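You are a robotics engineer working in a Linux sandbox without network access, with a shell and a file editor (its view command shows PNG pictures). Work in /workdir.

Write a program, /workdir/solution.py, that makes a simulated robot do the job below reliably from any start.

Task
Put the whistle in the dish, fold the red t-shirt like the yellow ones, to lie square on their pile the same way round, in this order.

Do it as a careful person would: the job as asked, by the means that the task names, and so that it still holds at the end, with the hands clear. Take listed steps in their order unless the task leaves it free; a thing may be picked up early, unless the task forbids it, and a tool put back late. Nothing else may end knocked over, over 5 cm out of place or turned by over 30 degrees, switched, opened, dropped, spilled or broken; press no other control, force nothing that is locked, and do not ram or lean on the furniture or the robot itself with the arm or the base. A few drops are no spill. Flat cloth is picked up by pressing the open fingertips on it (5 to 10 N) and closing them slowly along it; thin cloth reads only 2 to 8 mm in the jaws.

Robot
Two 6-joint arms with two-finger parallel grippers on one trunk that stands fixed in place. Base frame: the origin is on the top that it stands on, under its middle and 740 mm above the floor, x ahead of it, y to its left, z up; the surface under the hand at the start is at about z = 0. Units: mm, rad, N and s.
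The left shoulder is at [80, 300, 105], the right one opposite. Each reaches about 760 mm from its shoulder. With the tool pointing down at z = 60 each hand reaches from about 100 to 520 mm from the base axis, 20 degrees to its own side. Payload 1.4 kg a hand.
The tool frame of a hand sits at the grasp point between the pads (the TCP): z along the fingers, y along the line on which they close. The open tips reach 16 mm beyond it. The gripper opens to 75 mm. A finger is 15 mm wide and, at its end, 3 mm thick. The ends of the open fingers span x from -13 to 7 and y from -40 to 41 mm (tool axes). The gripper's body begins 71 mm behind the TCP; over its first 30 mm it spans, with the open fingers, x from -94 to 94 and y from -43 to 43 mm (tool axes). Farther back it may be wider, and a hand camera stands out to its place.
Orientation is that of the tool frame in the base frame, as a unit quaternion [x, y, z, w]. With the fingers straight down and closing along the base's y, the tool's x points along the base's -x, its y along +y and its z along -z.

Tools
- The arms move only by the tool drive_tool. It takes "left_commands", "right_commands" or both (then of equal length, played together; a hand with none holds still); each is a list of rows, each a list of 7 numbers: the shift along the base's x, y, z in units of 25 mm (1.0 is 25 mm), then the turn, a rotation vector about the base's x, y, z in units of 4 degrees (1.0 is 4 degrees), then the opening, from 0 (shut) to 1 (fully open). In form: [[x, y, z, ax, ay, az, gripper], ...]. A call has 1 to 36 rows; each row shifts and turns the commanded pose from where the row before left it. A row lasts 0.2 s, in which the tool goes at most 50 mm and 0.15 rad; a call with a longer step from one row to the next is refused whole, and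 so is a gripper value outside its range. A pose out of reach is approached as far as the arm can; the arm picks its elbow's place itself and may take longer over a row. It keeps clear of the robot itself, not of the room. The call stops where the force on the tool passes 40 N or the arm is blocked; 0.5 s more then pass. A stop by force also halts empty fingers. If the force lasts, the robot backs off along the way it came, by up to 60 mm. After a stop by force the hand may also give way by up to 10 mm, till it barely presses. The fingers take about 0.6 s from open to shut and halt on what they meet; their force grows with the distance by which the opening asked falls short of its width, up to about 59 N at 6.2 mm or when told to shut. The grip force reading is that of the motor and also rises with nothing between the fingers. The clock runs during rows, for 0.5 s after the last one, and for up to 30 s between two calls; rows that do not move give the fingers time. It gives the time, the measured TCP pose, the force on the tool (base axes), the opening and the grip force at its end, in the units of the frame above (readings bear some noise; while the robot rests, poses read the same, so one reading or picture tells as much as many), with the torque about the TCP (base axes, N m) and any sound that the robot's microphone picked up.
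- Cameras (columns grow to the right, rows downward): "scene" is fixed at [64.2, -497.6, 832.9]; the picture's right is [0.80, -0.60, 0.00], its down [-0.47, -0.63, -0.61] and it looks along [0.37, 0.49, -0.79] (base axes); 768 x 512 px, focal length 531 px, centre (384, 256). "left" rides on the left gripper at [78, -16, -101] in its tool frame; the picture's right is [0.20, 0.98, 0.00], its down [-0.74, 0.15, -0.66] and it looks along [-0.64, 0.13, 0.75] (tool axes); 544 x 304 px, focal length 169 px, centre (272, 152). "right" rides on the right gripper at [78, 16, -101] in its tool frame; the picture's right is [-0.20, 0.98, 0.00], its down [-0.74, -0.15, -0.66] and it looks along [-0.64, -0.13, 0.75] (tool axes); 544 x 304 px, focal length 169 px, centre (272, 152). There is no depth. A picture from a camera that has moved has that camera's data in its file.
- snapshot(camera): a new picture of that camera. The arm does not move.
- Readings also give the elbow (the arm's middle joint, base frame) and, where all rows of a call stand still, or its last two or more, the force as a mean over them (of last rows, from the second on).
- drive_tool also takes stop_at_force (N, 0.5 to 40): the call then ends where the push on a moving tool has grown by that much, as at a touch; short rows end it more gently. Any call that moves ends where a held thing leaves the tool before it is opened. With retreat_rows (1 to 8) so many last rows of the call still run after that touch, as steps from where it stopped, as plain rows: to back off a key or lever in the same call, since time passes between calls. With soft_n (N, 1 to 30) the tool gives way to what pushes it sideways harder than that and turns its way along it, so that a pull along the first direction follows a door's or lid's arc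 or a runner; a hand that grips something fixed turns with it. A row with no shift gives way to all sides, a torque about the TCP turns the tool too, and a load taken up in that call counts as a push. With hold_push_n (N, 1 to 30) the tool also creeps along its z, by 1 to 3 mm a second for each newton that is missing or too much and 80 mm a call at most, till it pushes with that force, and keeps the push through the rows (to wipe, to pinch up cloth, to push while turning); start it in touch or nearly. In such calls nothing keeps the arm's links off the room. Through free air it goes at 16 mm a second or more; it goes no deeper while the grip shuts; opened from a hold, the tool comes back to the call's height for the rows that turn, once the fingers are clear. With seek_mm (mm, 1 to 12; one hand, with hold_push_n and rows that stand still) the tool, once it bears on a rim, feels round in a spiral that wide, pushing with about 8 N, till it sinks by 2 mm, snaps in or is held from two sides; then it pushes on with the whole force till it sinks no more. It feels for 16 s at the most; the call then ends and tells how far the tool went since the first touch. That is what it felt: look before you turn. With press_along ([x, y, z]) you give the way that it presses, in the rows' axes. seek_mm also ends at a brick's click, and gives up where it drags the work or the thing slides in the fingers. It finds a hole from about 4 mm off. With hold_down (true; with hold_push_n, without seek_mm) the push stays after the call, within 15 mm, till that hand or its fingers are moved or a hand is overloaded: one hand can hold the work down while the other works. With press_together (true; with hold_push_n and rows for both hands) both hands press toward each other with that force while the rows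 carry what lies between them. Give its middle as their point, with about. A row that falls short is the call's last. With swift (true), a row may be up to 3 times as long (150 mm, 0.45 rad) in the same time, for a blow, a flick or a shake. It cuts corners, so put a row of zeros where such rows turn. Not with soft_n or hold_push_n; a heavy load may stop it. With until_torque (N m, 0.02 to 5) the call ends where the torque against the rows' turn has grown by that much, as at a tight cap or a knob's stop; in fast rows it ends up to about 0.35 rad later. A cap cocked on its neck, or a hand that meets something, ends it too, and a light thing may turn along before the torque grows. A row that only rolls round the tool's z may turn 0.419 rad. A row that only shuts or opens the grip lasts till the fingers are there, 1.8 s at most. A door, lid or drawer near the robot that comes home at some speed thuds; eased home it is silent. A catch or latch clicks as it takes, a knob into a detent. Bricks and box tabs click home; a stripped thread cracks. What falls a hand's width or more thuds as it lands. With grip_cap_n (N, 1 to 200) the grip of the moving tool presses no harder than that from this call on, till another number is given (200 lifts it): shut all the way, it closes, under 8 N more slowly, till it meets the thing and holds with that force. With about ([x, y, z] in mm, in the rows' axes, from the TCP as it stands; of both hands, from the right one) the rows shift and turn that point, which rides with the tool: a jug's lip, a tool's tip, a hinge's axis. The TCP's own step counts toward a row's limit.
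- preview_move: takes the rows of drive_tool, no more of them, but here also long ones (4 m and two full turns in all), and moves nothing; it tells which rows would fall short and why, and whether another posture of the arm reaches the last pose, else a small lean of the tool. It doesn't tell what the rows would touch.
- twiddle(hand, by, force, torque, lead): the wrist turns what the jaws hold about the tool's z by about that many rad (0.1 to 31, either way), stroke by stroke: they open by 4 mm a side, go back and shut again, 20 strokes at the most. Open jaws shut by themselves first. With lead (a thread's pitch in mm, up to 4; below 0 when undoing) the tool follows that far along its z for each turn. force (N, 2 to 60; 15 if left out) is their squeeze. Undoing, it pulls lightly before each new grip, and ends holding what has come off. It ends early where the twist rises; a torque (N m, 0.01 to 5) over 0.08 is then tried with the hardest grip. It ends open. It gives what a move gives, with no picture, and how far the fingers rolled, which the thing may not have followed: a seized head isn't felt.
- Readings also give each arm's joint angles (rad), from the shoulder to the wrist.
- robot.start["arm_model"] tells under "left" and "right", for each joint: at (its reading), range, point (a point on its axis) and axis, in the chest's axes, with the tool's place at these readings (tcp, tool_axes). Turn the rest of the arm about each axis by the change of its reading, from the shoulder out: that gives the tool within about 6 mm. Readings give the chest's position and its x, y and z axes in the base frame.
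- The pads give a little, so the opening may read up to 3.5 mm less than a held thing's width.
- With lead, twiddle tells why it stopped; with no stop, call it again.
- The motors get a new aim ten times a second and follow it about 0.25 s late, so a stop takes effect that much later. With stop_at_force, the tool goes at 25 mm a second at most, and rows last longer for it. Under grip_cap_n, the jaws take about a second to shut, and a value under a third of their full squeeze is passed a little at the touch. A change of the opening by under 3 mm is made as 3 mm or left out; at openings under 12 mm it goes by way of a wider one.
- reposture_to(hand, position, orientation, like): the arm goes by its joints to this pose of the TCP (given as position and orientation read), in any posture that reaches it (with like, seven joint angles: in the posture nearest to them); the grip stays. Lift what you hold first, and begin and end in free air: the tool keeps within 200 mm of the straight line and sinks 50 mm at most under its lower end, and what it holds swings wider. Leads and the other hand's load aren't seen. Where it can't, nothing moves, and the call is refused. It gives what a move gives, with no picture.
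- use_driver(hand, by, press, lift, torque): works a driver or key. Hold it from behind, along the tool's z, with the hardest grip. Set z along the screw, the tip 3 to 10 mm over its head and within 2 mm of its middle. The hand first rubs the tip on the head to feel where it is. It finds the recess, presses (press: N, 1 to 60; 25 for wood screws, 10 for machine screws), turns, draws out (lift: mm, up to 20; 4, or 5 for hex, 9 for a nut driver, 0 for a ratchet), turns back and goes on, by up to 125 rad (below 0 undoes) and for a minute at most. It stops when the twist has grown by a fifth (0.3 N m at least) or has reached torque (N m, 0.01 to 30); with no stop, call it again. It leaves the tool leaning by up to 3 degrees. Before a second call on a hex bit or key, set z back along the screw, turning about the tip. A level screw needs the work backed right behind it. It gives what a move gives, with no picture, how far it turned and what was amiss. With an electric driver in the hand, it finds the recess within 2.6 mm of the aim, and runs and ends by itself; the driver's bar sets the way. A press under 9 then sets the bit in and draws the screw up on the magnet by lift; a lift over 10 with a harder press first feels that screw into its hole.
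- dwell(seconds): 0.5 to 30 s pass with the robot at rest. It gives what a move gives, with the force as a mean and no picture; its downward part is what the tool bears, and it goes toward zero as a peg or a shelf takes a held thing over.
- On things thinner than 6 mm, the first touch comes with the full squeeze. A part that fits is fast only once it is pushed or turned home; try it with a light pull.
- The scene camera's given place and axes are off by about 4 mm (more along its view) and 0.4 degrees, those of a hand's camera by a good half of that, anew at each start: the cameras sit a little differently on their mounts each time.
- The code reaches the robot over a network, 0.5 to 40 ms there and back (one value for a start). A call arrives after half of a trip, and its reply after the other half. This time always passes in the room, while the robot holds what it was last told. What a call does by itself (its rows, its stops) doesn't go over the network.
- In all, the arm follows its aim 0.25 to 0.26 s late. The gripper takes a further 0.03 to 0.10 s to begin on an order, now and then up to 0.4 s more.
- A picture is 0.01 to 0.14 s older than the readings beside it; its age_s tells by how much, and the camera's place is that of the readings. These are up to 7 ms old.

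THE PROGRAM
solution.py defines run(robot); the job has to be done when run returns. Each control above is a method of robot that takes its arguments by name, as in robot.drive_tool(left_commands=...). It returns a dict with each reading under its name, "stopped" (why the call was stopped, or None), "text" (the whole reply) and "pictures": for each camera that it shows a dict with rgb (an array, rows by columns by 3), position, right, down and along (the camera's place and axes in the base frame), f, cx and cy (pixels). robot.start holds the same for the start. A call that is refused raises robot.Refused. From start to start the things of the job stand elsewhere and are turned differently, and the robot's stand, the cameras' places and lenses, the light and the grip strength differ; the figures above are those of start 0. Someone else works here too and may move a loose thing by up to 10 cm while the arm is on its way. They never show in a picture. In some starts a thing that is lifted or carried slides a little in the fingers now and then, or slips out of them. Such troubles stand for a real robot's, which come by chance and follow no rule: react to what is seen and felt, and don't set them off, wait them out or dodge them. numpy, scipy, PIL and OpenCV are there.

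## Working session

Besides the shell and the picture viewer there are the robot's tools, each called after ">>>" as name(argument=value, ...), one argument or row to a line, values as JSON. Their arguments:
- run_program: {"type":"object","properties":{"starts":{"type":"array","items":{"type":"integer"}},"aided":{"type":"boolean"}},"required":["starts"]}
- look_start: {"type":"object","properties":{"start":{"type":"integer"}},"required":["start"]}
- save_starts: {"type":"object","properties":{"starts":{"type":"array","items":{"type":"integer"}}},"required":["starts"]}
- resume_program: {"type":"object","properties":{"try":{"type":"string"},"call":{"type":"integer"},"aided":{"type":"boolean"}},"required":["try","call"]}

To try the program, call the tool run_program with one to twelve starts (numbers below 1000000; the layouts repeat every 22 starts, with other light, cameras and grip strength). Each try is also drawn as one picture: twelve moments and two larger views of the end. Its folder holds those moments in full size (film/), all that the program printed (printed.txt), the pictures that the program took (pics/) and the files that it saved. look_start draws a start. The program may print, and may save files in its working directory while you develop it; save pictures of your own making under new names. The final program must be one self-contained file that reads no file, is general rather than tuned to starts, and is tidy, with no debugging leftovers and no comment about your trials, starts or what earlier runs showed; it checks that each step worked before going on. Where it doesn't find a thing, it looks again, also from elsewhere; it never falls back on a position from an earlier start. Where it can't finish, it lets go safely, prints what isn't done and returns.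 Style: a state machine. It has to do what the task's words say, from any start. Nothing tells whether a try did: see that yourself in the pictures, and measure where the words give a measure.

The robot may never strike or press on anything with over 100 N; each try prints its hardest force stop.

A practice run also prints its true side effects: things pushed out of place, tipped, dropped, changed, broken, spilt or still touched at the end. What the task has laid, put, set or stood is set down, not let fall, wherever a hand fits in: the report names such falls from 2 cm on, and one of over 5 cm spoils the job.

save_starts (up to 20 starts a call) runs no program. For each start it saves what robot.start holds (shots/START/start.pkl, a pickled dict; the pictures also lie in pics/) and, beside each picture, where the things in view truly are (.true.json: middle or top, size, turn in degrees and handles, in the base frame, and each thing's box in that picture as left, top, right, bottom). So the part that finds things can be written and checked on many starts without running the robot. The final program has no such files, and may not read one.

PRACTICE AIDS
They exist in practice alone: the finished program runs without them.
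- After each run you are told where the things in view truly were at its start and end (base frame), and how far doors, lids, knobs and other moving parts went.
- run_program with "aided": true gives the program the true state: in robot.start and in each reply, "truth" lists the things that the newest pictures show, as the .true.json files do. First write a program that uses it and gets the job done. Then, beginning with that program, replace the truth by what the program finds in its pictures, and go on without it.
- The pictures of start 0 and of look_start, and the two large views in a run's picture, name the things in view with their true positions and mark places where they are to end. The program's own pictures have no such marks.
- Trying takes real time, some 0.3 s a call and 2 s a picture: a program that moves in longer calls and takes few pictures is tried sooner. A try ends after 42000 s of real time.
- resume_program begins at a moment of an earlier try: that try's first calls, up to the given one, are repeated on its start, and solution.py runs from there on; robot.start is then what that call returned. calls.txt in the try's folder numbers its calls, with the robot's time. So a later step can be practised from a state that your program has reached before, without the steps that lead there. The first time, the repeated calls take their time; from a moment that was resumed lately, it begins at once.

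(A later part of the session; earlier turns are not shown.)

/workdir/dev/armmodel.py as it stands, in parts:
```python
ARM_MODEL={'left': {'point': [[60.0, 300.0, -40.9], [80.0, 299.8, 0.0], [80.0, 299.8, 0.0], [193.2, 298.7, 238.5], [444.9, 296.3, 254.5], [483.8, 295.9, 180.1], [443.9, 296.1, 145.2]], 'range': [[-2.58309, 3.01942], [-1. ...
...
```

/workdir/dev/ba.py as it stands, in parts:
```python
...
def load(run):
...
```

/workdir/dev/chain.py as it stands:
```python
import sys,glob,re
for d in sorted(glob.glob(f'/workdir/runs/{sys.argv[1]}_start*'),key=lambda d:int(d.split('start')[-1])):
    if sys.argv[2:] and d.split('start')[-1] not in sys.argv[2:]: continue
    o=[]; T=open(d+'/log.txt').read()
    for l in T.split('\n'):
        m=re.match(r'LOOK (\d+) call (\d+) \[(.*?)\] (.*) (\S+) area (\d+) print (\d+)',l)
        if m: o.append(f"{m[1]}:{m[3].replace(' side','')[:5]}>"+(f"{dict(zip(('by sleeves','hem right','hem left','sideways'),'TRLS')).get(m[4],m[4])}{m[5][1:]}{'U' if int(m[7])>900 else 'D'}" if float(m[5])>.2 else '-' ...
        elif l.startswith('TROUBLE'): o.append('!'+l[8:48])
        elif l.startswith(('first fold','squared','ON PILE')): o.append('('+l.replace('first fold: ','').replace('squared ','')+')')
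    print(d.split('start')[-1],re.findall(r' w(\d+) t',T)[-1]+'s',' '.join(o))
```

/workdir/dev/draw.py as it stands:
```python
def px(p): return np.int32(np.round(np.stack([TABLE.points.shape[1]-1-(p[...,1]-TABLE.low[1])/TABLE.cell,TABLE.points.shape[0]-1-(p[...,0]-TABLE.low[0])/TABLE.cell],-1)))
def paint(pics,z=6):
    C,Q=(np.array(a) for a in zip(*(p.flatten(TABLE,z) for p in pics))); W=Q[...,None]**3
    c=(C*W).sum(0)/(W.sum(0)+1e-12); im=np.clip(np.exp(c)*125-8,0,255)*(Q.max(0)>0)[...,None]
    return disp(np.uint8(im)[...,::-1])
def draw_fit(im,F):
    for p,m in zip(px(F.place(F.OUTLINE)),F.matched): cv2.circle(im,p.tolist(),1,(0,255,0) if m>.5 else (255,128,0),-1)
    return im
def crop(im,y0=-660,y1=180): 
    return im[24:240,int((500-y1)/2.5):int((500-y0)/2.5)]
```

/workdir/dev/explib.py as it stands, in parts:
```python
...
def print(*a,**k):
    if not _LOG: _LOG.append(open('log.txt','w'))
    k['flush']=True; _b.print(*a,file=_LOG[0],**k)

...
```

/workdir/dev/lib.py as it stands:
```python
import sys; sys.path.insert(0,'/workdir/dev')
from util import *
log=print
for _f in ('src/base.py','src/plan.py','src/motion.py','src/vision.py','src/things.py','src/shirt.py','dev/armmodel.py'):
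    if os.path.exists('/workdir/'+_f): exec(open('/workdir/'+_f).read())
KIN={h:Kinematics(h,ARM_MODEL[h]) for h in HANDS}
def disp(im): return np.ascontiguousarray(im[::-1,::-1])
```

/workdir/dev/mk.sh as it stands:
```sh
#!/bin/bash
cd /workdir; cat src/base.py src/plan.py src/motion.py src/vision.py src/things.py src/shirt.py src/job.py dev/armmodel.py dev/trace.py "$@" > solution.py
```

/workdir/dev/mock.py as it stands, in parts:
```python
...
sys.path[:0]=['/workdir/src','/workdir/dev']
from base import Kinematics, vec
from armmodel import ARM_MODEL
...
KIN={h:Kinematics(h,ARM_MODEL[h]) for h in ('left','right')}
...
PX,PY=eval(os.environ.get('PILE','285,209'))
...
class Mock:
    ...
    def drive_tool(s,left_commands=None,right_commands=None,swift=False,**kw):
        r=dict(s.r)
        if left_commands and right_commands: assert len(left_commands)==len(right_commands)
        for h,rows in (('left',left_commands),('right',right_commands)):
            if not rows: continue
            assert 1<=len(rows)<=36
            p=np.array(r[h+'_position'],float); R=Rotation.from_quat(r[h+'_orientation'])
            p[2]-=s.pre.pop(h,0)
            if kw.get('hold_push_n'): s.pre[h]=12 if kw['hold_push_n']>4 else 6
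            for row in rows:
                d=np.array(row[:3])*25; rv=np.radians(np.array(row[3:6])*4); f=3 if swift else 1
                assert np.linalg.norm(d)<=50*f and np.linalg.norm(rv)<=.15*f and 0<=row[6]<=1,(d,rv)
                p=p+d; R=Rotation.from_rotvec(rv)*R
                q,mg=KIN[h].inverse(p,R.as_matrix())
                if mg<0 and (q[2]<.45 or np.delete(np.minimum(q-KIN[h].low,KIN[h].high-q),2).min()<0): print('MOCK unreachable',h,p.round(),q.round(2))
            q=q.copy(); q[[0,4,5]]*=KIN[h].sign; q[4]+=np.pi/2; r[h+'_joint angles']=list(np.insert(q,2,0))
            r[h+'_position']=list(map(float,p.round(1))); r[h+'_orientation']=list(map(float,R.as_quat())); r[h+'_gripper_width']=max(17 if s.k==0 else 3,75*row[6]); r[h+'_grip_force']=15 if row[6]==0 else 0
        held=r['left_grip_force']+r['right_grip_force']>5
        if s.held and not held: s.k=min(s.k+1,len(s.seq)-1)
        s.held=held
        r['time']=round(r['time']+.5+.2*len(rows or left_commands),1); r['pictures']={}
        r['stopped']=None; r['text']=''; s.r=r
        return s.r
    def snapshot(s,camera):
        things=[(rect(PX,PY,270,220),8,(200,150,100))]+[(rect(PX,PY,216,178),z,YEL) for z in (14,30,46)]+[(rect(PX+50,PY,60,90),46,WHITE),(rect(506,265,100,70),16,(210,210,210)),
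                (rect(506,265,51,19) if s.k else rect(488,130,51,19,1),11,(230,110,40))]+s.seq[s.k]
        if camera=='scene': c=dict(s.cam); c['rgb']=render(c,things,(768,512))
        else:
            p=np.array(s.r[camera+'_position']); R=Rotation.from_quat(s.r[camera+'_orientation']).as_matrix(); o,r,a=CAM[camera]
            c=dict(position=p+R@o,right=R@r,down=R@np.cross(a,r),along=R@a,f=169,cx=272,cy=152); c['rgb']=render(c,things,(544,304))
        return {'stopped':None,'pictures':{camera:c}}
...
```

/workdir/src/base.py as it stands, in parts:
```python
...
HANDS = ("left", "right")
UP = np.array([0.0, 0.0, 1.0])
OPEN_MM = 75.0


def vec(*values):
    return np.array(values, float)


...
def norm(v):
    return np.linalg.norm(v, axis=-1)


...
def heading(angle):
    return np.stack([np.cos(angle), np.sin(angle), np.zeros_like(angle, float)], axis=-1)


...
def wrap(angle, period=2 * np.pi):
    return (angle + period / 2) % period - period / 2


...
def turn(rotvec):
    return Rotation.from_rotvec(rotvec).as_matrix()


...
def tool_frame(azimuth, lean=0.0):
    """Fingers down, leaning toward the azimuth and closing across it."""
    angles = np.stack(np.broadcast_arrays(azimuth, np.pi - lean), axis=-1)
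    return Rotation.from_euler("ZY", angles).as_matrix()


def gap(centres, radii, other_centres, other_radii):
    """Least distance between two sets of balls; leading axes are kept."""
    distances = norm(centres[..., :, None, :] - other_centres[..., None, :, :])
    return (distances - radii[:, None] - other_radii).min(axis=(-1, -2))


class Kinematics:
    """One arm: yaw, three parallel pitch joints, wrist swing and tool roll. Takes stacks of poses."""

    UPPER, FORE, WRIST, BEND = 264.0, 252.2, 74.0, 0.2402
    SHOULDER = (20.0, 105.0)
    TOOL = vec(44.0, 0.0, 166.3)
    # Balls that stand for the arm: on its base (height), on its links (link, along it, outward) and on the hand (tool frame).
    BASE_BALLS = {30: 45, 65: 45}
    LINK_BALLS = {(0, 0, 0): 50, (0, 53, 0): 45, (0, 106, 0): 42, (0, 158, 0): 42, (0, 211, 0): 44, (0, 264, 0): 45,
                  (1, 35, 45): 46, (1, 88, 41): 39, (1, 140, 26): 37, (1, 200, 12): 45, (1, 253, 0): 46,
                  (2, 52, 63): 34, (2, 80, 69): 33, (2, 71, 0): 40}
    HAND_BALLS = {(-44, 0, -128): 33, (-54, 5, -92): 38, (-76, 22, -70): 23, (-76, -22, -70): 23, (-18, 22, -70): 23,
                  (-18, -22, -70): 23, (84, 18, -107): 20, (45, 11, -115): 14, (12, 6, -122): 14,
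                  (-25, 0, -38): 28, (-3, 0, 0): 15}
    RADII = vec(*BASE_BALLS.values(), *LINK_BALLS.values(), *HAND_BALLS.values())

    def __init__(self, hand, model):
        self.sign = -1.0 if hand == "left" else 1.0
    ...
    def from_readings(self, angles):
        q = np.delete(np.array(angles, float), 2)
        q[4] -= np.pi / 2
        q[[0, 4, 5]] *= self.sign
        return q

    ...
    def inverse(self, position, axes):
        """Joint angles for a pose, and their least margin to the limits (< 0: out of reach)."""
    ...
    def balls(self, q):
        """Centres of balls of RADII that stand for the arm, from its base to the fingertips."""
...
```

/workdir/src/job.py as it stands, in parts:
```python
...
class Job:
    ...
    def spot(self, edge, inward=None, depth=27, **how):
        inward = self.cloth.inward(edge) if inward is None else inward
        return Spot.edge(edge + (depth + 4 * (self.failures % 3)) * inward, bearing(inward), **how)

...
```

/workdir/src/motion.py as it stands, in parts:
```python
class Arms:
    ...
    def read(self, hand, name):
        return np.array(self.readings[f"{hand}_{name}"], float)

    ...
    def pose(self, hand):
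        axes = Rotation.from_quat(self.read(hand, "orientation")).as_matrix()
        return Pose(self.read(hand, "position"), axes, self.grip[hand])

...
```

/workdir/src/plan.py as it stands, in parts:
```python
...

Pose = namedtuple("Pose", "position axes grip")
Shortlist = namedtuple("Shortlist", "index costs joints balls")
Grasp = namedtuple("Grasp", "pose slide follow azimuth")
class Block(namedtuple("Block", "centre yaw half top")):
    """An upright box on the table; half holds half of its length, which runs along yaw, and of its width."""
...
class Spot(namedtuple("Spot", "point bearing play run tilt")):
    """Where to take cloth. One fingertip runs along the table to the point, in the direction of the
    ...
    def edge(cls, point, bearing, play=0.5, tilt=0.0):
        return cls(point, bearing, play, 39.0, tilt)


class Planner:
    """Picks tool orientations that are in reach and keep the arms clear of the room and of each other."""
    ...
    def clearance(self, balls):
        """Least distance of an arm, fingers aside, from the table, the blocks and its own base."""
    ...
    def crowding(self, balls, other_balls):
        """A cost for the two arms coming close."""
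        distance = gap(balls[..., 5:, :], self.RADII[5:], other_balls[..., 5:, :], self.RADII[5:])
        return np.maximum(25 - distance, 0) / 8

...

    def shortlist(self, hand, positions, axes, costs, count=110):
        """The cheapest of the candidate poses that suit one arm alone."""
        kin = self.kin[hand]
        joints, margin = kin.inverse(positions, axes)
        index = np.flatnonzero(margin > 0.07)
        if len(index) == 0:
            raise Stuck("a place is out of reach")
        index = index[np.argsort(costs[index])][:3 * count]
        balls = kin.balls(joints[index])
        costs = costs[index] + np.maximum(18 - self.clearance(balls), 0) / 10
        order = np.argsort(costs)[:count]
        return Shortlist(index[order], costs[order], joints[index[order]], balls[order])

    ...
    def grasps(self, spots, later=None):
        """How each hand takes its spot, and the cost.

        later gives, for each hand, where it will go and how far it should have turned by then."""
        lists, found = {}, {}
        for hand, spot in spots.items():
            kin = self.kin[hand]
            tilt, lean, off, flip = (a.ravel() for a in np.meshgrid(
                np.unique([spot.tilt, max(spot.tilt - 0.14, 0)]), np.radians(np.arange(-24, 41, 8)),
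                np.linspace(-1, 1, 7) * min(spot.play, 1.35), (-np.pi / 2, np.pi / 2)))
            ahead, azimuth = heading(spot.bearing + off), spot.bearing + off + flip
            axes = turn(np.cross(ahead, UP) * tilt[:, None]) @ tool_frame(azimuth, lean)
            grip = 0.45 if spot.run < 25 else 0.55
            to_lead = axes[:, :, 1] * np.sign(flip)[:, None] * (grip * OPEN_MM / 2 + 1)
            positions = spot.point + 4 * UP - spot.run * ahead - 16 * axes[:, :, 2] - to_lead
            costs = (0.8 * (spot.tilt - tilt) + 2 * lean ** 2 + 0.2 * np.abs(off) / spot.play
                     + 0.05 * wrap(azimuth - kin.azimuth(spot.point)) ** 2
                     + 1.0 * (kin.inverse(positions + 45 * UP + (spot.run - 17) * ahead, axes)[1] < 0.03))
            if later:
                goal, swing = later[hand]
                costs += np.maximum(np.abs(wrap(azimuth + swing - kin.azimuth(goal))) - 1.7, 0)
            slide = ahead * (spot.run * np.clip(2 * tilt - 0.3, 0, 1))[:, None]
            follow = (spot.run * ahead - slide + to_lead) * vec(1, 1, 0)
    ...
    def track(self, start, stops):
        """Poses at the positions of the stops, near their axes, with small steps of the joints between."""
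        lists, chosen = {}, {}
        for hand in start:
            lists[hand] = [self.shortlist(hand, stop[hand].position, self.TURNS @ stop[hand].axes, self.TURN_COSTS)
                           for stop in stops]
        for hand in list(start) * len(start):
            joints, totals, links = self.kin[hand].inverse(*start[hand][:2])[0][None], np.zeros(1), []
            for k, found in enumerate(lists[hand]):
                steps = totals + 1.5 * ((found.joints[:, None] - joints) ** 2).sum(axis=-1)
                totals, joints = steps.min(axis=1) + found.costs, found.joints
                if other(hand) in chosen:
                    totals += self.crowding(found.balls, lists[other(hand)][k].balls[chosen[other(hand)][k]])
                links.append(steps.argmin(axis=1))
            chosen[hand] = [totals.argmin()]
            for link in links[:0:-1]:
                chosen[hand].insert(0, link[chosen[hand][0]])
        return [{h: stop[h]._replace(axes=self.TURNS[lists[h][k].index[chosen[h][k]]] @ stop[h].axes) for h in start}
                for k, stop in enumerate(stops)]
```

View /workdir/dev/m0.png

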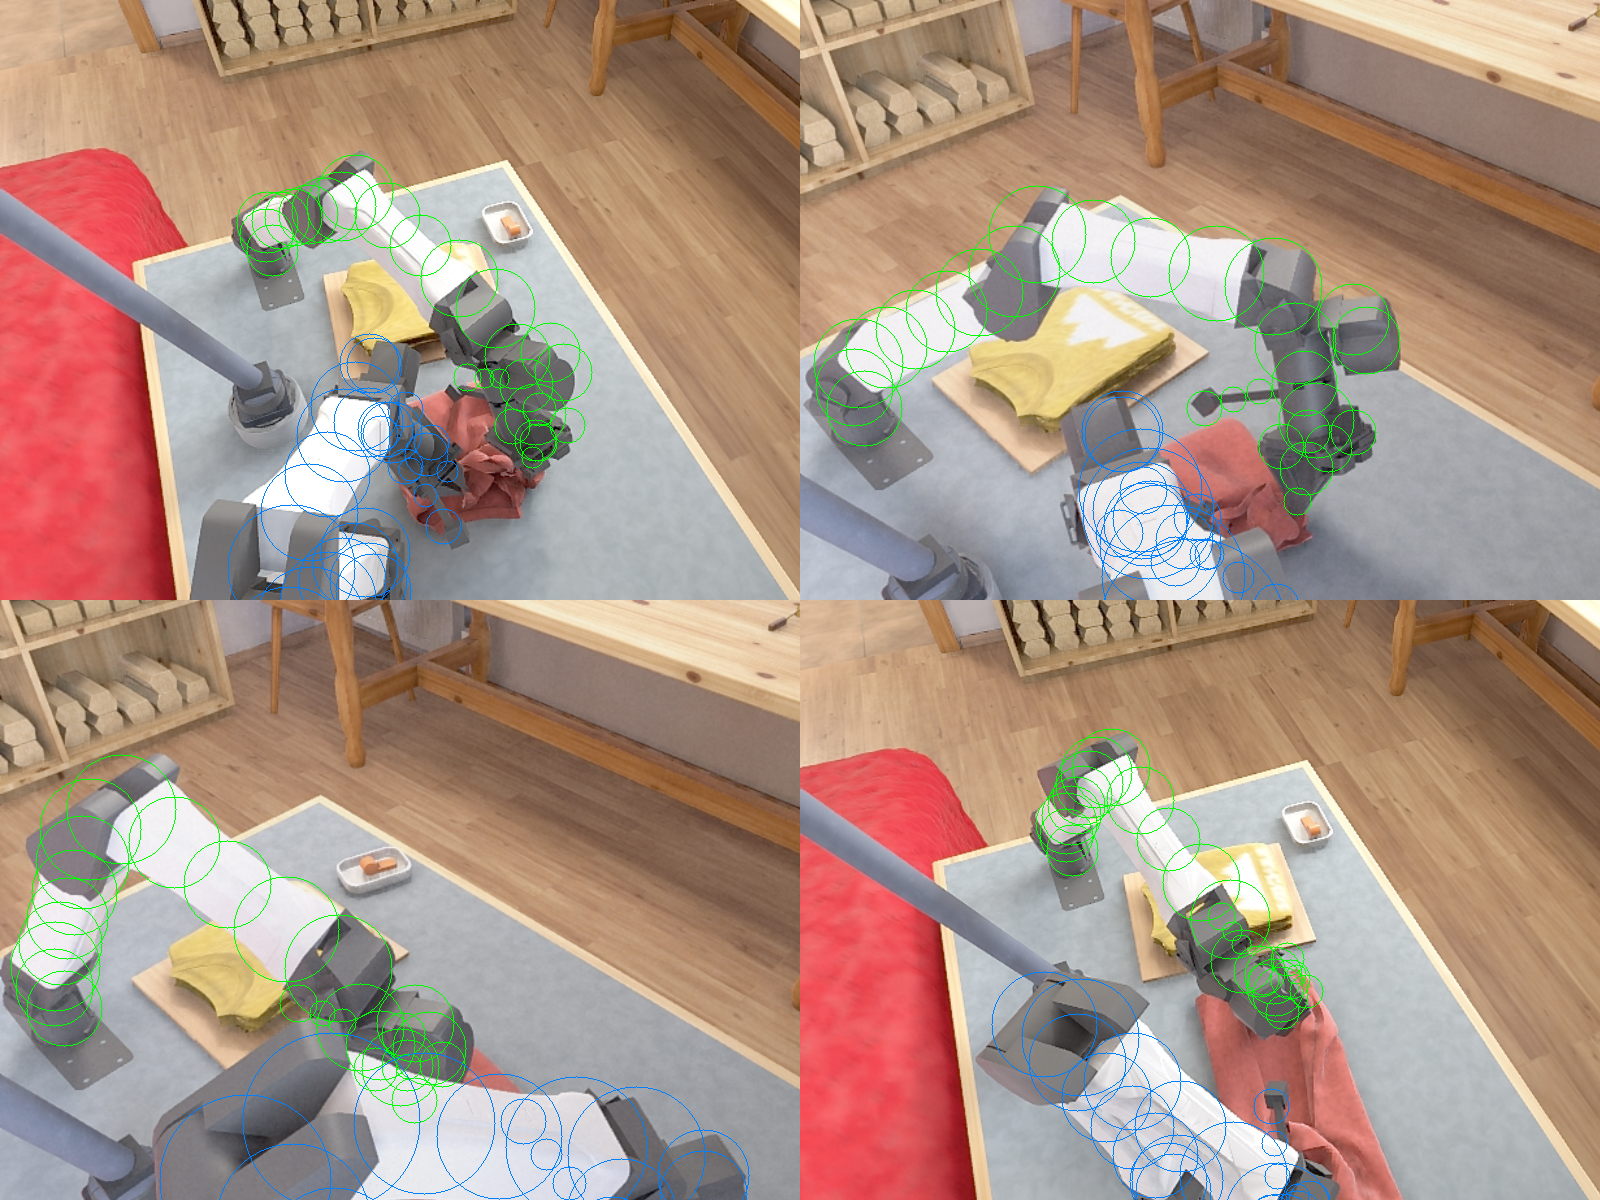

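```bash
cd /workdir && python3 - <<'EOF'
p='src/base.py'; s=open(p).read()
s=s.replace('(0, 264, 0): 45','(0, 264, 0): 52').replace('(1, 35, 45): 46','(1, 35, 45): 54')
open(p,'w').write(s)
p='dev/mock.py'; s=open(p).read()
s=s.replace("from base import Kinematics, vec","from base import Kinematics, vec, gap")
s=s.replace("        r=dict(s.r)\n","        r=dict(s.r); QS={h:[KIN[h].from_readings(r[h+'_joint angles'])] for h in KIN}; s.n=getattr(s,'n',0)+1\n")
s=s.replace("                if mg<0 and","                QS[h].append(q)\n                if mg<0 and")
s=s.replace("        held=r['left_grip_force']","""        BL={h:KIN[h].balls(np.array(QS[h])) for h in KIN}; RR=Kinematics.RADII; G=gap(BL['left'],RR,BL['right'],RR)
        C=min((np.linalg.norm(np.maximum(np.abs(b[:,3:-2]-(PX,PY,0))-(114,94,50),0),axis=-1)-RR[3:-2]).min() for b in BL.values())
        S=min(gap(b[:,13:],RR[13:],b[:,:6],RR[:6]).min() for b in BL.values())
        if G.min()<22 or C<10 or S<12: print(f'MOCK step {s.k} call {s.n}: arms {G.min():.0f} (row {G.argmin()}/{len(G)-1}) pile {C:.0f} self {S:.0f}')
        held=r['left_grip_force']""")
s=s.replace("    def snapshot(s,camera):\n","    def snapshot(s,camera):\n        s.n=getattr(s,'n',0)+1\n")
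open(p,'w').write(s)
EOF
grep -h "STATE stack" -A14 runs/039_start*/log.txt | grep -E "TROUBLE|w[2-9]\.[0-9] g" | cut -c1-150 | head -30; grep -n "def stack" -A22 dev/job_039.py | cut -c1-170 | head -40
```

```text
TROUBLE stopped in row 14 (left hand): the force on the tool passed its limit at 40 N (the readings are from after the stop); the commanded pose is no
[151] w1231 t228.7 | l [164, -34, 28] F[-3, 2, 3] w3.6 g19 | r [309, -37, 19] F[2, 1, 7] w4.0 g13  stops so far: 1, the hardest at 40 N
[152] w1243 t229.8 | l [163, -56, 72] F[0, 2, 0] w3.6 g18 | r [294, -63, 58] F[0, 1, -1] w3.8 g12  stops so far: 1, the hardest at 40 N
[153] w1277 t233.0 | l [171, -153, 481] F[1, -2, 3] w3.6 g18 | r [300, -159, 488] F[-1, 0, 1] w3.4 g10  stops so far: 1, the hardest at 40 N
[154] w1334 t240.0 | l [240, 321, 480] F[0, -1, 0] w3.6 g19 | r [238, 188, 473] F[2, 3, 4] w3.1 g9  stops so far: 1, the hardest at 40 N
[155] w1340 t241.0 | l [239, 321, 480] F[1, -1, -1] w3.6 g19 | r [238, 188, 473] F[1, 3, 2] w3.1 g8  stops so far: 1, the hardest at 40 N
[131] w1126 t206.7 | l [139, -73, 26] F[-2, 3, 6] w3.2 g12 | r [301, -60, 22] F[1, 3, 7] w4.0 g16 
[132] w1141 t208.1 | l [144, -77, 58] F[0, 0, -1] w3.2 g12 | r [293, -73, 60] F[-2, 0, -2] w4.0 g16 
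[133] w1172 t211.2 | l [162, -181, 489] F[1, -2, 1] w3.2 g12 | r [311, -163, 485] F[0, 0, 1] w3.6 g15 
[134] w1221 t216.9 | l [245, 323, 484] F[0, 2, 1] w3.2 g12 | r [255, 190, 473] F[1, 0, -1] w3.2 g13 
[135] w1228 t217.9 | l [245, 324, 484] F[0, 1, 1] w3.2 g12 | r [255, 190, 473] F[1, 0, -1] w3.2 g14 
[147] w1162 t217.5 | l [137, -66, 22] F[0, 3, 6] w2.6 g14 | r [307, -51, 22] F[1, 3, 9] w2.6 g8 
[148] w1177 t219.0 | l [146, -76, 59] F[-1, 0, 0] w2.6 g13 | r [296, -82, 60] F[0, -1, 0] w2.6 g8 
[149] w1207 t222.6 | l [152, -176, 486] F[-1, 1, -3] w2.6 g14 | r [308, -168, 491] F[1, 0, 2] w2.6 g7 
[150] w1248 t228.0 | l [239, 316, 487] F[0, 0, 0] w2.6 g13 | r [248, 168, 486] F[1, 1, 2] w2.6 g7 
[151] w1254 t229.1 | l [239, 316, 487] F[0, 0, 1] w2.6 g12 | r [248, 168, 486] F[0, 0, 1] w2.6 g7 
[171] w1370 t271.3 | l [130, -78, 25] F[-1, 5, 6] w3.6 g16 | r [286, -58, 21] F[2, 3, 7] w2.6 g13 
[172] w1379 t272.4 | l [136, -87, 54] F[-1, 0, -1] w3.4 g16 | r [270, -84, 63] F[-2, 0, -1] w2.6 g12 
[173] w1405 t275.7 | l [144, -182, 475] F[-1, 3, -4] w3.4 g15 | r [297, -166, 483] F[0, -2, -1] w2.6 g13 
[174] w1442 t281.1 | l [262, 282, 482] F[0, 2, 1] w3.4 g14 | r [259, 158, 469] F[1, 3, 4] w2.6 g13 
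[175] w1447 t282.1 | l [261, 282, 482] F[1, 1, 0] w3.4 g14 | r [259, 159, 468] F[1, 2, 2] w2.6 g13 
426:    def stack(self):
427-        """Lift the strip by its shoulders, lay its lower half on the pile and bring the upper half back over it."""
428-        arms, cloth, pile = self.arms, self.cloth, self.pile
429-        box = TABLE.rectangle(cloth.mask)
430-        along = heading(box.yaw) * np.sign(heading(box.yaw)[1])
431-        across = np.cross(along, UP)
432-        free = 46
433-        hang = 2 * box.half[0] - free
434-        middle = box.centre + (box.half[0] - free) * along
435-        row = cloth.points[np.abs((cloth.points - middle) @ along + 25) < 15] @ across
436-        middle += across * ((row.min() + row.max()) / 2 - middle @ across)
437-        half = np.ptp(row) / 2 - 20
438-        spots = {h: Spot.edge(middle + sign * half * across, bearing(-along - 0.45 * sign * across), 0.4, 0.5)
439-                 for h, sign in zip(HANDS, (-1, 1))}
440-        out, side = heading(pile.yaw), heading(pile.yaw + np.pi / 2)
441-        begin = bearing(-across)
442-        swing = wrap(bearing(side) - begin)
443-        grasps, cost = self.plan.grasps({h: s._replace(point=self.reading(h, s.point)) for h, s in spots.items()},
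444-                                        {h: (pile.centre + sign * half * side, swing) for h, sign in zip(HANDS, (1, -1))})
445-        log("stack", [s.point.round() for s in spots.values()], hang, cost)
446-
447-        def both(centre, share=1.0, tip=0.0):
448-            return self.stop({h: centre + sign * (half + 3) * heading(begin + swing * share) for h, sign in zip(HANDS, (1, -1))},
```

```bash
cd /workdir && python3 dev/chain.py 039 | cut -c1-420; ONLY='stack|second' COLS=6 SC=0.9 YS=-520,400 NOFIT=1 python3 dev/looks.py 039
```

```text
67 1798s 1:>- 2:drag>- 3:drag>- 4:ends>T.77U 5:diago>R.85D 6:side>S.83U !stopped in row 2 (right hand): the held  7:side>S.42U 8:side>S.90D 9:side>S.88U 10:first>S.81D 11:side>S.79U 12:first>S.66D 13:side>S.66U
69 1528s 1:>- !stopped in row 10 (right hand): the held 2:>- 3:drag>L.26D 4:drag>- 5:ends>R.32D 6:drag>- 7:drag>- 8:ends>- 9:drag>- 10:drag>- 11:ends>T.92U 12:diago>R.87D 13:side>S.52U
71 1433s 1:>- 2:drag>- 3:drag>- 4:ends>T.73D 5:diago>R.73D 6:side>S.81U 7:first>S.88D 8:secon>- !stopped in row 14 (left hand): the force 9:secon>- 10:stack>- (ON PILE <294,224 -22d 206x131> <277,240 0d 207x177>)
72 1320s 1:>- 2:drag>- 3:drag>- 4:ends>T.90U 5:diago>R.88D 6:side>S.76U 7:first>S.89D 8:secon>- 9:stack>- (ON PILE <308,264 -90d 220x218> <295,261 0d 217x185>)
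73 1659s 1:>- 2:drag>- 3:drag>- 4:ends>- 5:drag>- 6:drag>- 7:ends>R.25D 8:drag>- 9:drag>- 10:ends>S.80D 11:side>S.84U 12:first>S.83D
75 1692s 1:>- 2:drag>- 3:drag>- 4:ends>T.79U 5:diago>R.80D 6:side>S.78U 7:first>S.77D 8:side>S.65U 9:side>S.57D 10:side>R.59U 11:side>R.36D 12:drag>-
78 128s !a thing is not in sight !a thing is not in sight !a thing is not in sight !a thing is not in sight !a thing is not in sight !a thing is not in sight !a thing is not in sight !a thing is not in sight !a thing is not in sight !a thing is not in sight !a thing is not in sight
80 162s !a thing is not in sight !a thing is not in sight !a thing is not in sight !a thing is not in sight !a thing is not in sight !a thing is not in sight !a thing is not in sight !a thing is not in sight !a thing is not in sight !a thing is not in sight !a thing is not in sight
81 808s 1:>- 2:drag>- !a hand is empty 3:drag>- 4:drag>- 5:ends>R.54D 6:side>R.35U !a place is out of reach 7:side>R.35U !a place is out of reach 8:side>R.35U !a place is out of reach 9:side>R.35U !a place is out of reach 10:side>R.35U !a place is out of reach 11:side>R.35U !a place is out of reach 12:side>R.35U !a place is out of reach 13:side>R.35U !a place is out of reach 14:side>R.35U !a place is out of reach 15:
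82 1335s 1:>- 2:drag>- 3:drag>L.28D 4:ends>T.88U 5:diago>R.90D 6:side>S.84U 7:first>S.92D 8:secon>- 9:stack>- (ON PILE <301,252 85d 218x187> <290,246 0d 208x185>)
83 1516s !the whistle is not in the jaws 1:>- 2:drag>- 3:drag>- 4:ends>T.82D 5:diago>R.84D 6:side>S.84U 7:first>S.91D 8:side>S.82U 9:first>S.76D 10:secon>- 11:stack>- (ON PILE <308,211 80d 262x216> <307,210 -8d 221x183>)
85 1692s 1:>- !a hand is empty 2:>- 3:drag>- 4:drag>- 5:ends>R.31D 6:drag>- 7:drag>- !a hand is empty 8:drag>- 9:ends>R.40D 10:side>S.73U 11:first>S.80D 12:side>S.69U 13:side>S.59D 14:side>R.48U
```

View /workdir/dev/m0.png

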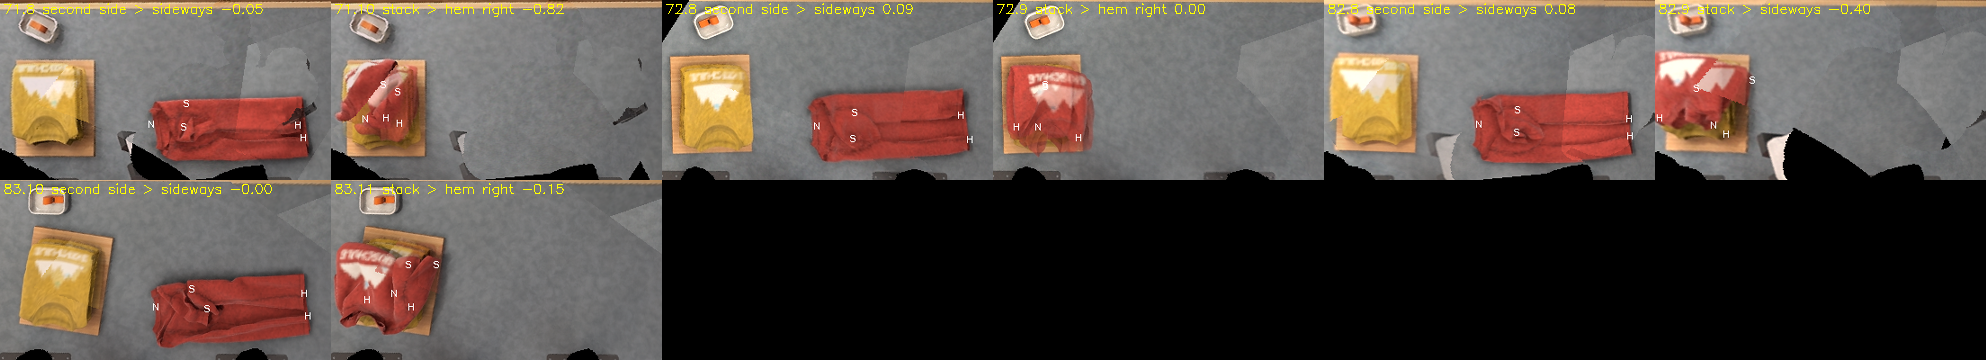

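```bash
cd /workdir && cat > dev/piles.py <<'EOF'
import json,glob,numpy as np
PILES={}
for k in range(22):
    for f in glob.glob(f'/workdir/shots/{k}/pics/*.true.json'):
        T=json.load(open(f)); T=T if isinstance(T,list) else T.get('things',T)
        for t in T:
            if t['name']=='folded yellow t-shirt' and t['middle'][2]>30: PILES[k]=(t['middle'][0],t['middle'][1],np.radians([v for a,v in t.items() if 'turn' in a][0]-90))
EOF
cat > /tmp/a.py <<'EOF'
exec(open('/workdir/dev/lib.py').read())
from piles import PILES
P=Planner(ARM_MODEL); k=KIN['left']
for n,(x,y,a) in PILES.items():
    e=vec(x,y,0)-114*heading(a); f=e+204*heading(a); print(n,(x,y),round(np.degrees(a)),'r near mid',round(norm(e-k.base)),'left',round(norm(e+65*heading(a+np.pi/2)-k.base)),' right arm far mid',round(norm(f-KIN['right'].base)))
rng=np.random.default_rng(0); N=60000
AX=turn(heading(rng.uniform(0,6.3,N))*rng.uniform(0,1.7,N)[:,None])@tool_frame(rng.uniform(-.5,.5,N))
for z in (120,160,200,220,240,260):
    best=None
    for r in range(70,200,5):
        tip=k.base+vec(r,0,z); q,m=k.inverse(tip-16*AX[:,:,2],AX); i=np.flatnonzero(m>.04)
        if len(i)==0: continue
        i=i[:6000]; i=i[P.clearance(k.balls(q[i]))>8]
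        if len(i)==0: continue
        j=i[AX[i,0,2].argmin()]; v=r+15*AX[j,0,2]
        if best is None or v<best[0]: best=(round(v),r,AX[j,:,2].round(2),q[j].round(2))
    print(z,best)
EOF
python3 /tmp/a.py
```

```text
Traceback (most recent call last):
  File "/tmp/a.py", line 2, in <module>
    from piles import PILES
  File "/workdir/dev/piles.py", line 7, in <module>
    if t['name']=='folded yellow t-shirt' and t['middle'][2]>30: PILES[k]=(t['middle'][0],t['middle'][1],np.radians([v for a,v in t.items() if 'turn' in a][0]-90))
                                              ~^^^^^^^^^^
KeyError: 'middle'
```

```bash
cd /workdir && python3 - <<'EOF'
import json
T=json.load(open('shots/0/pics/000_scene.true.json'))
print([t for t in (T if isinstance(T,list) else T['things']) if 'yellow' in t['name'] or 'red' in t['name']])
EOF
```

```text
[{'name': 'red t-shirt', 'centre': [394.0, -366.0, 28.0], 'corners': [[282.0, -382.0, 2.0], [452.0, -463.0, 11.0], [487.0, -339.0, 33.0], [372.0, -258.0, 9.0]], 'top_z': 85.0, 'own_corners': [[420.0, -312.0, 36.0], [419.0, -369.0, 1.0], [364.0, -412.0, 1.0], [396.0, -258.0, 15.0]], 'lies_open': 0.2, 'neck': [337.0, -343.0, 2.0], 'box': [437, 367, 576, 488]}, {'name': 'folded yellow t-shirt', 'centre': [282.0, 242.0, 39.0], 'size': [189.0, 229.0, 21.0], 'yaw': 86.0, 'tilt': 0, 'foot_top_z': [29.0, 50.0], 'box': [186, 170, 313, 263]}, {'name': 'folded yellow t-shirt', 'centre': [279.0, 248.0, 18.0], 'size': [189.0, 229.0, 21.0], 'yaw': 86.0, 'tilt': 0, 'foot_top_z': [6.0, 30.0], 'box': [190, 220, 314, 269]}]
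```

```bash
cd /workdir && sed -i "s/'middle'/'centre'/g; s/\[v for a,v in t.items() if 'turn' in a\]\[0\]/t['yaw']/" dev/piles.py && python3 /tmp/a.py
```

```text
0 (282.0, 242.0) -4 r near mid 119 left 114  right arm far mid 620
1 (280.0, 222.0) -6 r near mid 125 left 113  right arm far mid 599
2 (292.0, 261.0) -7 r near mid 121 left 133  right arm far mid 637
3 (262.0, 121.0) 2 r near mid 203 left 146  right arm far mid 515
4 (289.0, 207.0) 1 r near mid 149 left 118  right arm far mid 600
5 (291.0, 261.0) 0 r near mid 123 left 120  right arm far mid 646
6 (288.0, 255.0) 2 r near mid 124 left 113  right arm far mid 642
7 (293.0, 225.0) -1 r near mid 140 left 120  right arm far mid 615
8 (282.0, 194.0) -11 r near mid 139 left 124  right arm far mid 569
9 (255.0, 109.0) -6 r near mid 197 left 145  right arm far mid 491
10 (281.0, 125.0) 10 r near mid 223 left 163  right arm far mid 539
11 (304.0, 216.0) 11 r near mid 169 left 127  right arm far mid 628
12 (288.0, 210.0) 6 r near mid 153 left 114  right arm far mid 609
13 (309.0, 186.0) 5 r near mid 184 left 143  right arm far mid 599
14 (292.0, 208.0) -3 r near mid 146 left 123  right arm far mid 597
15 (285.0, 182.0) -7 r near mid 153 left 126  right arm far mid 566
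16 (296.0, 243.0) -1 r near mid 134 left 124  right arm far mid 632
17 (299.0, 209.0) -8 r near mid 147 left 136  right arm far mid 595
18 (302.0, 257.0) 1 r near mid 136 left 128  right arm far mid 650
19 (301.0, 232.0) -3 r near mid 141 left 131  right arm far mid 623
20 (309.0, 268.0) -2 r near mid 138 left 142  right arm far mid 659
21 (292.0, 282.0) 2 r near mid 120 left 124  right arm far mid 668
120 (86, 85, array([ 0.09,  0.  , -1.  ]), array([ 0.09, -0.64,  2.2 ,  1.5 ,  0.  , -0.15]))
160 (83, 75, array([ 0.56,  0.04, -0.83]), array([ 0.17, -1.11,  2.16,  1.49,  0.05, -0.08]))
200 (99, 90, array([ 0.62,  0.03, -0.78]), array([-0.11, -1.02,  2.01,  1.49, -0.1 , -0.18]))
220 (105, 95, array([ 0.65,  0.05, -0.76]), array([-0.04, -1.  ,  1.93,  1.5 , -0.08, -0.24]))
240 (110, 100, array([ 0.69,  0.01, -0.72]), array([-0.1 , -0.97,  1.86,  1.49, -0.08, -0.09]))
260 (116, 105, array([ 0.72, -0.1 , -0.69]), array([-0.24, -0.95,  1.79,  1.5 , -0.07,  0.29]))
```

```bash
cd /workdir && python3 - <<'EOF'
p='src/base.py'; s=open(p).read()
s=s.replace("OPEN_MM = 75.0\n","OPEN_MM, TIP_MM = 75.0, 16.0\n")
open(p,'w').write(s)
p='src/plan.py'; s=open(p).read()
s=s.replace('''Pose = namedtuple("Pose", "position axes grip")
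Shortlist =''','''class Pose(namedtuple("Pose", "position axes grip")):
    @classmethod
    def from_tip(cls, tip, axes, grip):
        return cls(tip - TIP_MM * axes[..., 2], axes, grip)

    @property
    def tip(self):
        return self.position + TIP_MM * self.axes[..., 2]


Shortlist =''')
s=s.replace("np.maximum(25 - distance, 0) / 8","np.maximum(35 - distance, 0) / 11")
s=s.replace("- 16 * axes[:, :, 2] - to_lead","- TIP_MM * axes[:, :, 2] - to_lead")
s=s.replace("np.unique([spot.tilt, max(spot.tilt - 0.14, 0)]), np.radians(np.arange(-24, 41, 8))","np.unique(np.maximum(spot.tilt - vec(0, 0.14, 0.28), 0)), np.radians(np.arange(-32, 41, 8))")
s=s.replace('''        """Poses at the positions of the stops, near their axes, with small steps of the joints between."""
        lists, chosen = {}, {}
        for hand in start:
            lists[hand] = [self.shortlist(hand, stop[hand].position, self.TURNS @ stop[hand].axes, self.TURN_COSTS)
                           for stop in stops]
''','''        """Poses with the fingertips at the stops and near their axes, with small steps of the joints between."""
        def turned(pose, turns):
            return Pose.from_tip(pose.tip, turns @ pose.axes, pose.grip)

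        chosen = {}
        lists = {h: [self.shortlist(h, *turned(stop[h], self.TURNS)[:2], self.TURN_COSTS) for stop in stops] for h in start}
''')
s=s.replace('''        return [{h: stop[h]._replace(axes=self.TURNS[lists[h][k].index[chosen[h][k]]] @ stop[h].axes) for h in start}
                for k, stop in enumerate(stops)]''','''        return [{h: turned(stop[h], self.TURNS[lists[h][k].index[chosen[h][k]]]) for h in start} for k, stop in enumerate(stops)]''')
s=s.replace("count=110","count=180")
open(p,'w').write(s)
EOF
cat > /tmp/a.py <<'EOF'
exec(open('/workdir/dev/lib.py').read())
import time
P=Planner(ARM_MODEL); R=Kinematics.RADII
def show(g,c):
    b={h:KIN[h].balls(KIN[h].inverse(*g[h].pose[:2])[0]) for h in HANDS}
    return f"cost {c:.2f} gap {gap(b['left'],R,b['right'],R):.0f} clr {min(P.clearance(x) for x in b.values()):.0f} "+' '.join(f"{h[0]} z{g[h].pose.axes[:,2].round(2)} az {np.degrees(wrap(g[h].azimuth)):.0f}" for h in HANDS)
for xc in (235,255,300):
  for y in (-60,-25,0,30,60):
    P.blocks=[Block(vec(285,y+65+88,0),0,vec(120,100),55)]
    sp={'left':Spot.edge(vec(xc+68,y-25,0),-np.pi/2,.4,.42),'right':Spot.edge(vec(xc-68,y-25,0),-np.pi/2,.4,.42)}
    t=time.time(); g,c=P.grasps(sp); a=show(g,c)
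    g,c=P.grasps(sp,{'left':(vec(370,300,0),np.pi/2),'right':(vec(370,160,0),np.pi/2)}); print(xc,y,a,'|',show(g,c),round(time.time()-t,1))
EOF
python3 /tmp/a.py
```

```text
235 -60 cost 1.41 gap 29 clr 18 l z[-0.11 -0.25 -0.96] az -23 r z[-0.05 -0.13 -0.99] az 157 | cost 1.54 gap 38 clr 15 l z[-0.21 -0.23 -0.95] az -15 r z[ 0.58 -0.01 -0.82] az 23 0.9
235 -25 cost 1.05 gap 33 clr 19 l z[-0.23 -0.2  -0.95] az -23 r z[-0.05 -0.13 -0.99] az 157 | cost 2.30 gap 33 clr 19 l z[-0.23 -0.2  -0.95] az -23 r z[-0.05 -0.13 -0.99] az 157 1.2
235 0 cost 1.04 gap 33 clr 19 l z[-0.23 -0.2  -0.95] az -23 r z[-0.05 -0.13 -0.99] az 157 | cost 2.29 gap 33 clr 19 l z[-0.23 -0.2  -0.95] az -23 r z[-0.05 -0.13 -0.99] az 157 1.2
235 30 cost 1.16 gap 33 clr 20 l z[-0.23 -0.2  -0.95] az -23 r z[-0.18 -0.07 -0.98] az 157 | cost 1.95 gap 34 clr 17 l z[-0.23 -0.2  -0.95] az -23 r z[ 0.59 -0.27 -0.76] az -15 1.1
235 60 cost 1.38 gap 29 clr 18 l z[-0.11 -0.25 -0.96] az -23 r z[-0.05 -0.13 -0.99] az 157 | cost 1.72 gap 31 clr 18 l z[-0.23 -0.2  -0.95] az -23 r z[ 0.62 -0.19 -0.76] az -8 1.0
255 -60 cost 1.15 gap 36 clr 16 l z[ 0.17 -0.1  -0.98] az 15 r z[ 0.24 -0.35 -0.9 ] az -165 | cost 1.54 gap 33 clr 18 l z[-0.11 -0.25 -0.96] az -23 r z[ 0.53  0.1  -0.84] az 23 0.9
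255 -25 cost 1.13 gap 36 clr 16 l z[ 0.17 -0.1  -0.98] az 15 r z[ 0.24 -0.35 -0.9 ] az -165 | cost 1.85 gap 36 clr 16 l z[ 0.17 -0.1  -0.98] az 15 r z[ 0.24 -0.35 -0.9 ] az -165 1.1
255 0 cost 1.12 gap 36 clr 16 l z[ 0.17 -0.1  -0.98] az 15 r z[ 0.24 -0.35 -0.9 ] az -165 | cost 1.83 gap 36 clr 16 l z[ 0.17 -0.1  -0.98] az 15 r z[ 0.24 -0.35 -0.9 ] az -165 1.0
255 30 cost 1.10 gap 36 clr 16 l z[ 0.17 -0.1  -0.98] az 15 r z[ 0.24 -0.35 -0.9 ] az -165 | cost 1.82 gap 36 clr 16 l z[ 0.17 -0.1  -0.98] az 15 r z[ 0.24 -0.35 -0.9 ] az -165 1.0
255 60 cost 1.39 gap 29 clr 18 l z[-0.11 -0.25 -0.96] az -23 r z[-0.05 -0.13 -0.99] az 157 | cost 2.30 gap 21 clr 19 l z[-0.23 -0.2  -0.95] az -23 r z[ 0.41 -0.13 -0.9 ] az 0 1.3
300 -60 cost 1.94 gap 35 clr 8 l z[ 0.18 -0.07 -0.98] az 23 r z[ 0.41 -0.25 -0.88] az 23 | cost 1.97 gap 33 clr 17 l z[ 0.02 -0.31 -0.95] az -23 r z[ 0.67  0.06 -0.74] az 23 1.4
300 -25 cost 1.53 gap 33 clr 19 l z[-0.11 -0.25 -0.96] az -23 r z[ 0.53  0.1  -0.84] az 23 | cost 1.53 gap 33 clr 19 l z[-0.11 -0.25 -0.96] az -23 r z[ 0.53  0.1  -0.84] az 23 0.9
300 0 cost 1.53 gap 33 clr 19 l z[-0.11 -0.25 -0.96] az -23 r z[ 0.53  0.1  -0.84] az 23 | cost 1.53 gap 33 clr 19 l z[-0.11 -0.25 -0.96] az -23 r z[ 0.53  0.1  -0.84] az 23 0.7
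300 30 cost 1.23 gap 36 clr 15 l z[-0.29 -0.32 -0.9 ] az -23 r z[ 0.29 -0.1  -0.95] az -172 | cost 1.34 gap 35 clr 15 l z[-0.29 -0.32 -0.9 ] az -23 r z[ 0.42  0.04 -0.9 ] az 23 0.6
300 60 cost 1.22 gap 36 clr 15 l z[-0.29 -0.32 -0.9 ] az -23 r z[ 0.29 -0.1  -0.95] az -172 | cost 1.45 gap 35 clr 22 l z[-0.23 -0.2  -0.95] az -23 r z[ 0.53  0.1  -0.84] az 23 0.6
```

```bash
cd /workdir && cat > /tmp/a.py <<'EOF'
exec(open('/workdir/dev/lib.py').read())
import time
P=Planner(ARM_MODEL); R=Kinematics.RADII; k=KIN['left']
rng=np.random.default_rng(0); N=60000
for az in (np.pi/2,1.1,-np.pi/2):
  AX=turn(heading(rng.uniform(0,6.3,N))*rng.uniform(0,1.7,N)[:,None])@tool_frame(az+rng.uniform(-.2,.2,N))
  for z in (160,200,240,260):
    best=None
    for r in range(80,160,5):
        tip=k.base+vec(r,0,z); q,m=k.inverse(tip-16*AX[:,:,2],AX); i=np.flatnonzero((m>.04)&(AX[:,1,2]<.15))
        if len(i)==0: continue
        i=i[:6000]; i=i[P.clearance(k.balls(q[i]))>8]
        if len(i)==0: continue
        j=i[AX[i,0,2].argmin()]; v=r+15*AX[j,0,2]
        if best is None or v<best[0]: best=(round(v),r,AX[j,:,2].round(2),q[j].round(2))
    print(round(az,1),z,best)
def show(g,c):
    b={h:KIN[h].balls(KIN[h].inverse(*g[h].pose[:2])[0]) for h in HANDS}
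    return f"cost {c:.2f} gap {gap(b['left'],R,b['right'],R):.0f} clr {min(P.clearance(x) for x in b.values()):.0f} "+' '.join(f"{h[0]} z{g[h].pose.axes[:,2].round(2)} az {np.degrees(wrap(g[h].azimuth)):.0f}" for h in HANDS)
for xc in (235,265):
  for y in (-60,-25,10,45):
    P.blocks=[Block(vec(285,y+65+88,0),0,vec(120,100),55)]; o=[]
    for b in (0,-.78):
        sp={'left':Spot.edge(vec(xc+68,y-25,0),-np.pi/2,.4,.42),'right':Spot.edge(vec(xc-68,y-25,0),b,.3,.42)}
        g,c=P.grasps(sp); o.append(show(g,c))
    print(xc,y,' | '.join(o))
EOF
python3 /tmp/a.py
```

```text
1.6 160 (112, 105, array([ 0.47,  0.13, -0.87]), array([ 0.62, -1.02,  2.19,  1.49,  0.16, -0.81]))
1.6 200 (128, 120, array([ 0.53,  0.14, -0.84]), array([ 0.54, -0.96,  2.04,  1.49,  0.15, -0.91]))
1.6 240 (144, 135, array([ 0.61,  0.14, -0.78]), array([ 0.56, -0.9 ,  1.9 ,  1.49,  0.21, -0.92]))
1.6 260 (150, 140, array([ 0.66,  0.15, -0.74]), array([ 0.64, -0.9 ,  1.85,  1.49,  0.28, -0.92]))
1.1 160 (97, 90, array([ 0.48,  0.14, -0.87]), array([ 0.41, -1.04,  2.16,  1.49,  0.07, -0.57]))
1.1 200 (114, 105, array([ 0.57,  0.14, -0.81]), array([ 0.49, -0.99,  2.02,  1.49,  0.15, -0.55]))
1.1 240 (125, 115, array([ 0.64,  0.14, -0.76]), array([ 0.36, -0.93,  1.87,  1.5 ,  0.09, -0.58]))
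1.1 260 (135, 125, array([ 0.66,  0.14, -0.73]), array([ 0.33, -0.88,  1.79,  1.49,  0.09, -0.61]))
-1.6 160 (107, 100, array([ 0.48, -0.19, -0.86]), array([-0.37, -1.08,  2.19,  1.49,  0.01,  1.02]))
-1.6 200 (118, 110, array([ 0.56, -0.21, -0.8 ]), array([-0.37, -1.05,  2.06,  1.5 , -0.01,  1.09]))
-1.6 240 (129, 120, array([ 0.63, -0.22, -0.75]), array([-0.22, -0.99,  1.91,  1.49,  0.08,  1.16]))
-1.6 260 (135, 125, array([ 0.66, -0.22, -0.71]), array([-0.12, -0.96,  1.84,  1.49,  0.14,  1.22]))
235 -60 cost 0.40 gap 37 clr 20 l z[ 0.   -0.14 -0.99] az 0 r z[ 0.28  0.   -0.96] az 90 | cost 0.45 gap 35 clr 20 l z[ 0.   -0.14 -0.99] az 0 r z[ 0.41 -0.1  -0.9 ] az 57
235 -25 cost 0.39 gap 37 clr 20 l z[ 0.   -0.14 -0.99] az 0 r z[ 0.28  0.   -0.96] az 90 | cost 0.61 gap 40 clr 17 l z[ 0.   -0.14 -0.99] az 0 r z[ 0.42 -0.06 -0.9 ] az 62
235 10 cost 0.38 gap 37 clr 20 l z[ 0.   -0.14 -0.99] az 0 r z[ 0.28  0.   -0.96] az 90 | cost 0.83 gap 36 clr 20 l z[-0.23 -0.2  -0.95] az -23 r z[ 0.19  0.06 -0.98] az 62
235 45 cost 0.38 gap 37 clr 20 l z[ 0.   -0.14 -0.99] az 0 r z[ 0.28  0.   -0.96] az 90 | cost 1.37 gap 43 clr 18 l z[-0.11 -0.25 -0.96] az -23 r z[ 0.35  0.42 -0.84] az 62
265 -60 cost 0.29 gap 49 clr 20 l z[ 0.   -0.14 -0.99] az 0 r z[ 0.41  0.   -0.91] az 90 | cost 0.61 gap 34 clr 20 l z[ 0.   -0.14 -0.99] az 0 r z[ 0.48  0.02 -0.88] az 57
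265 -25 cost 0.28 gap 49 clr 20 l z[ 0.   -0.14 -0.99] az 0 r z[ 0.41  0.   -0.91] az 90 | cost 0.61 gap 34 clr 20 l z[ 0.   -0.14 -0.99] az 0 r z[ 0.48  0.02 -0.88] az 57
265 10 cost 0.27 gap 49 clr 20 l z[ 0.   -0.14 -0.99] az 0 r z[ 0.41  0.   -0.91] az 90 | cost 0.62 gap 39 clr 20 l z[ 0.   -0.14 -0.99] az 0 r z[ 0.47  0.06 -0.88] az 62
265 45 cost 0.26 gap 49 clr 20 l z[ 0.   -0.14 -0.99] az 0 r z[ 0.41  0.   -0.91] az 90 | cost 0.81 gap 39 clr 17 l z[-0.23 -0.2  -0.95] az -23 r z[ 0.37  0.08 -0.92] az 57
```

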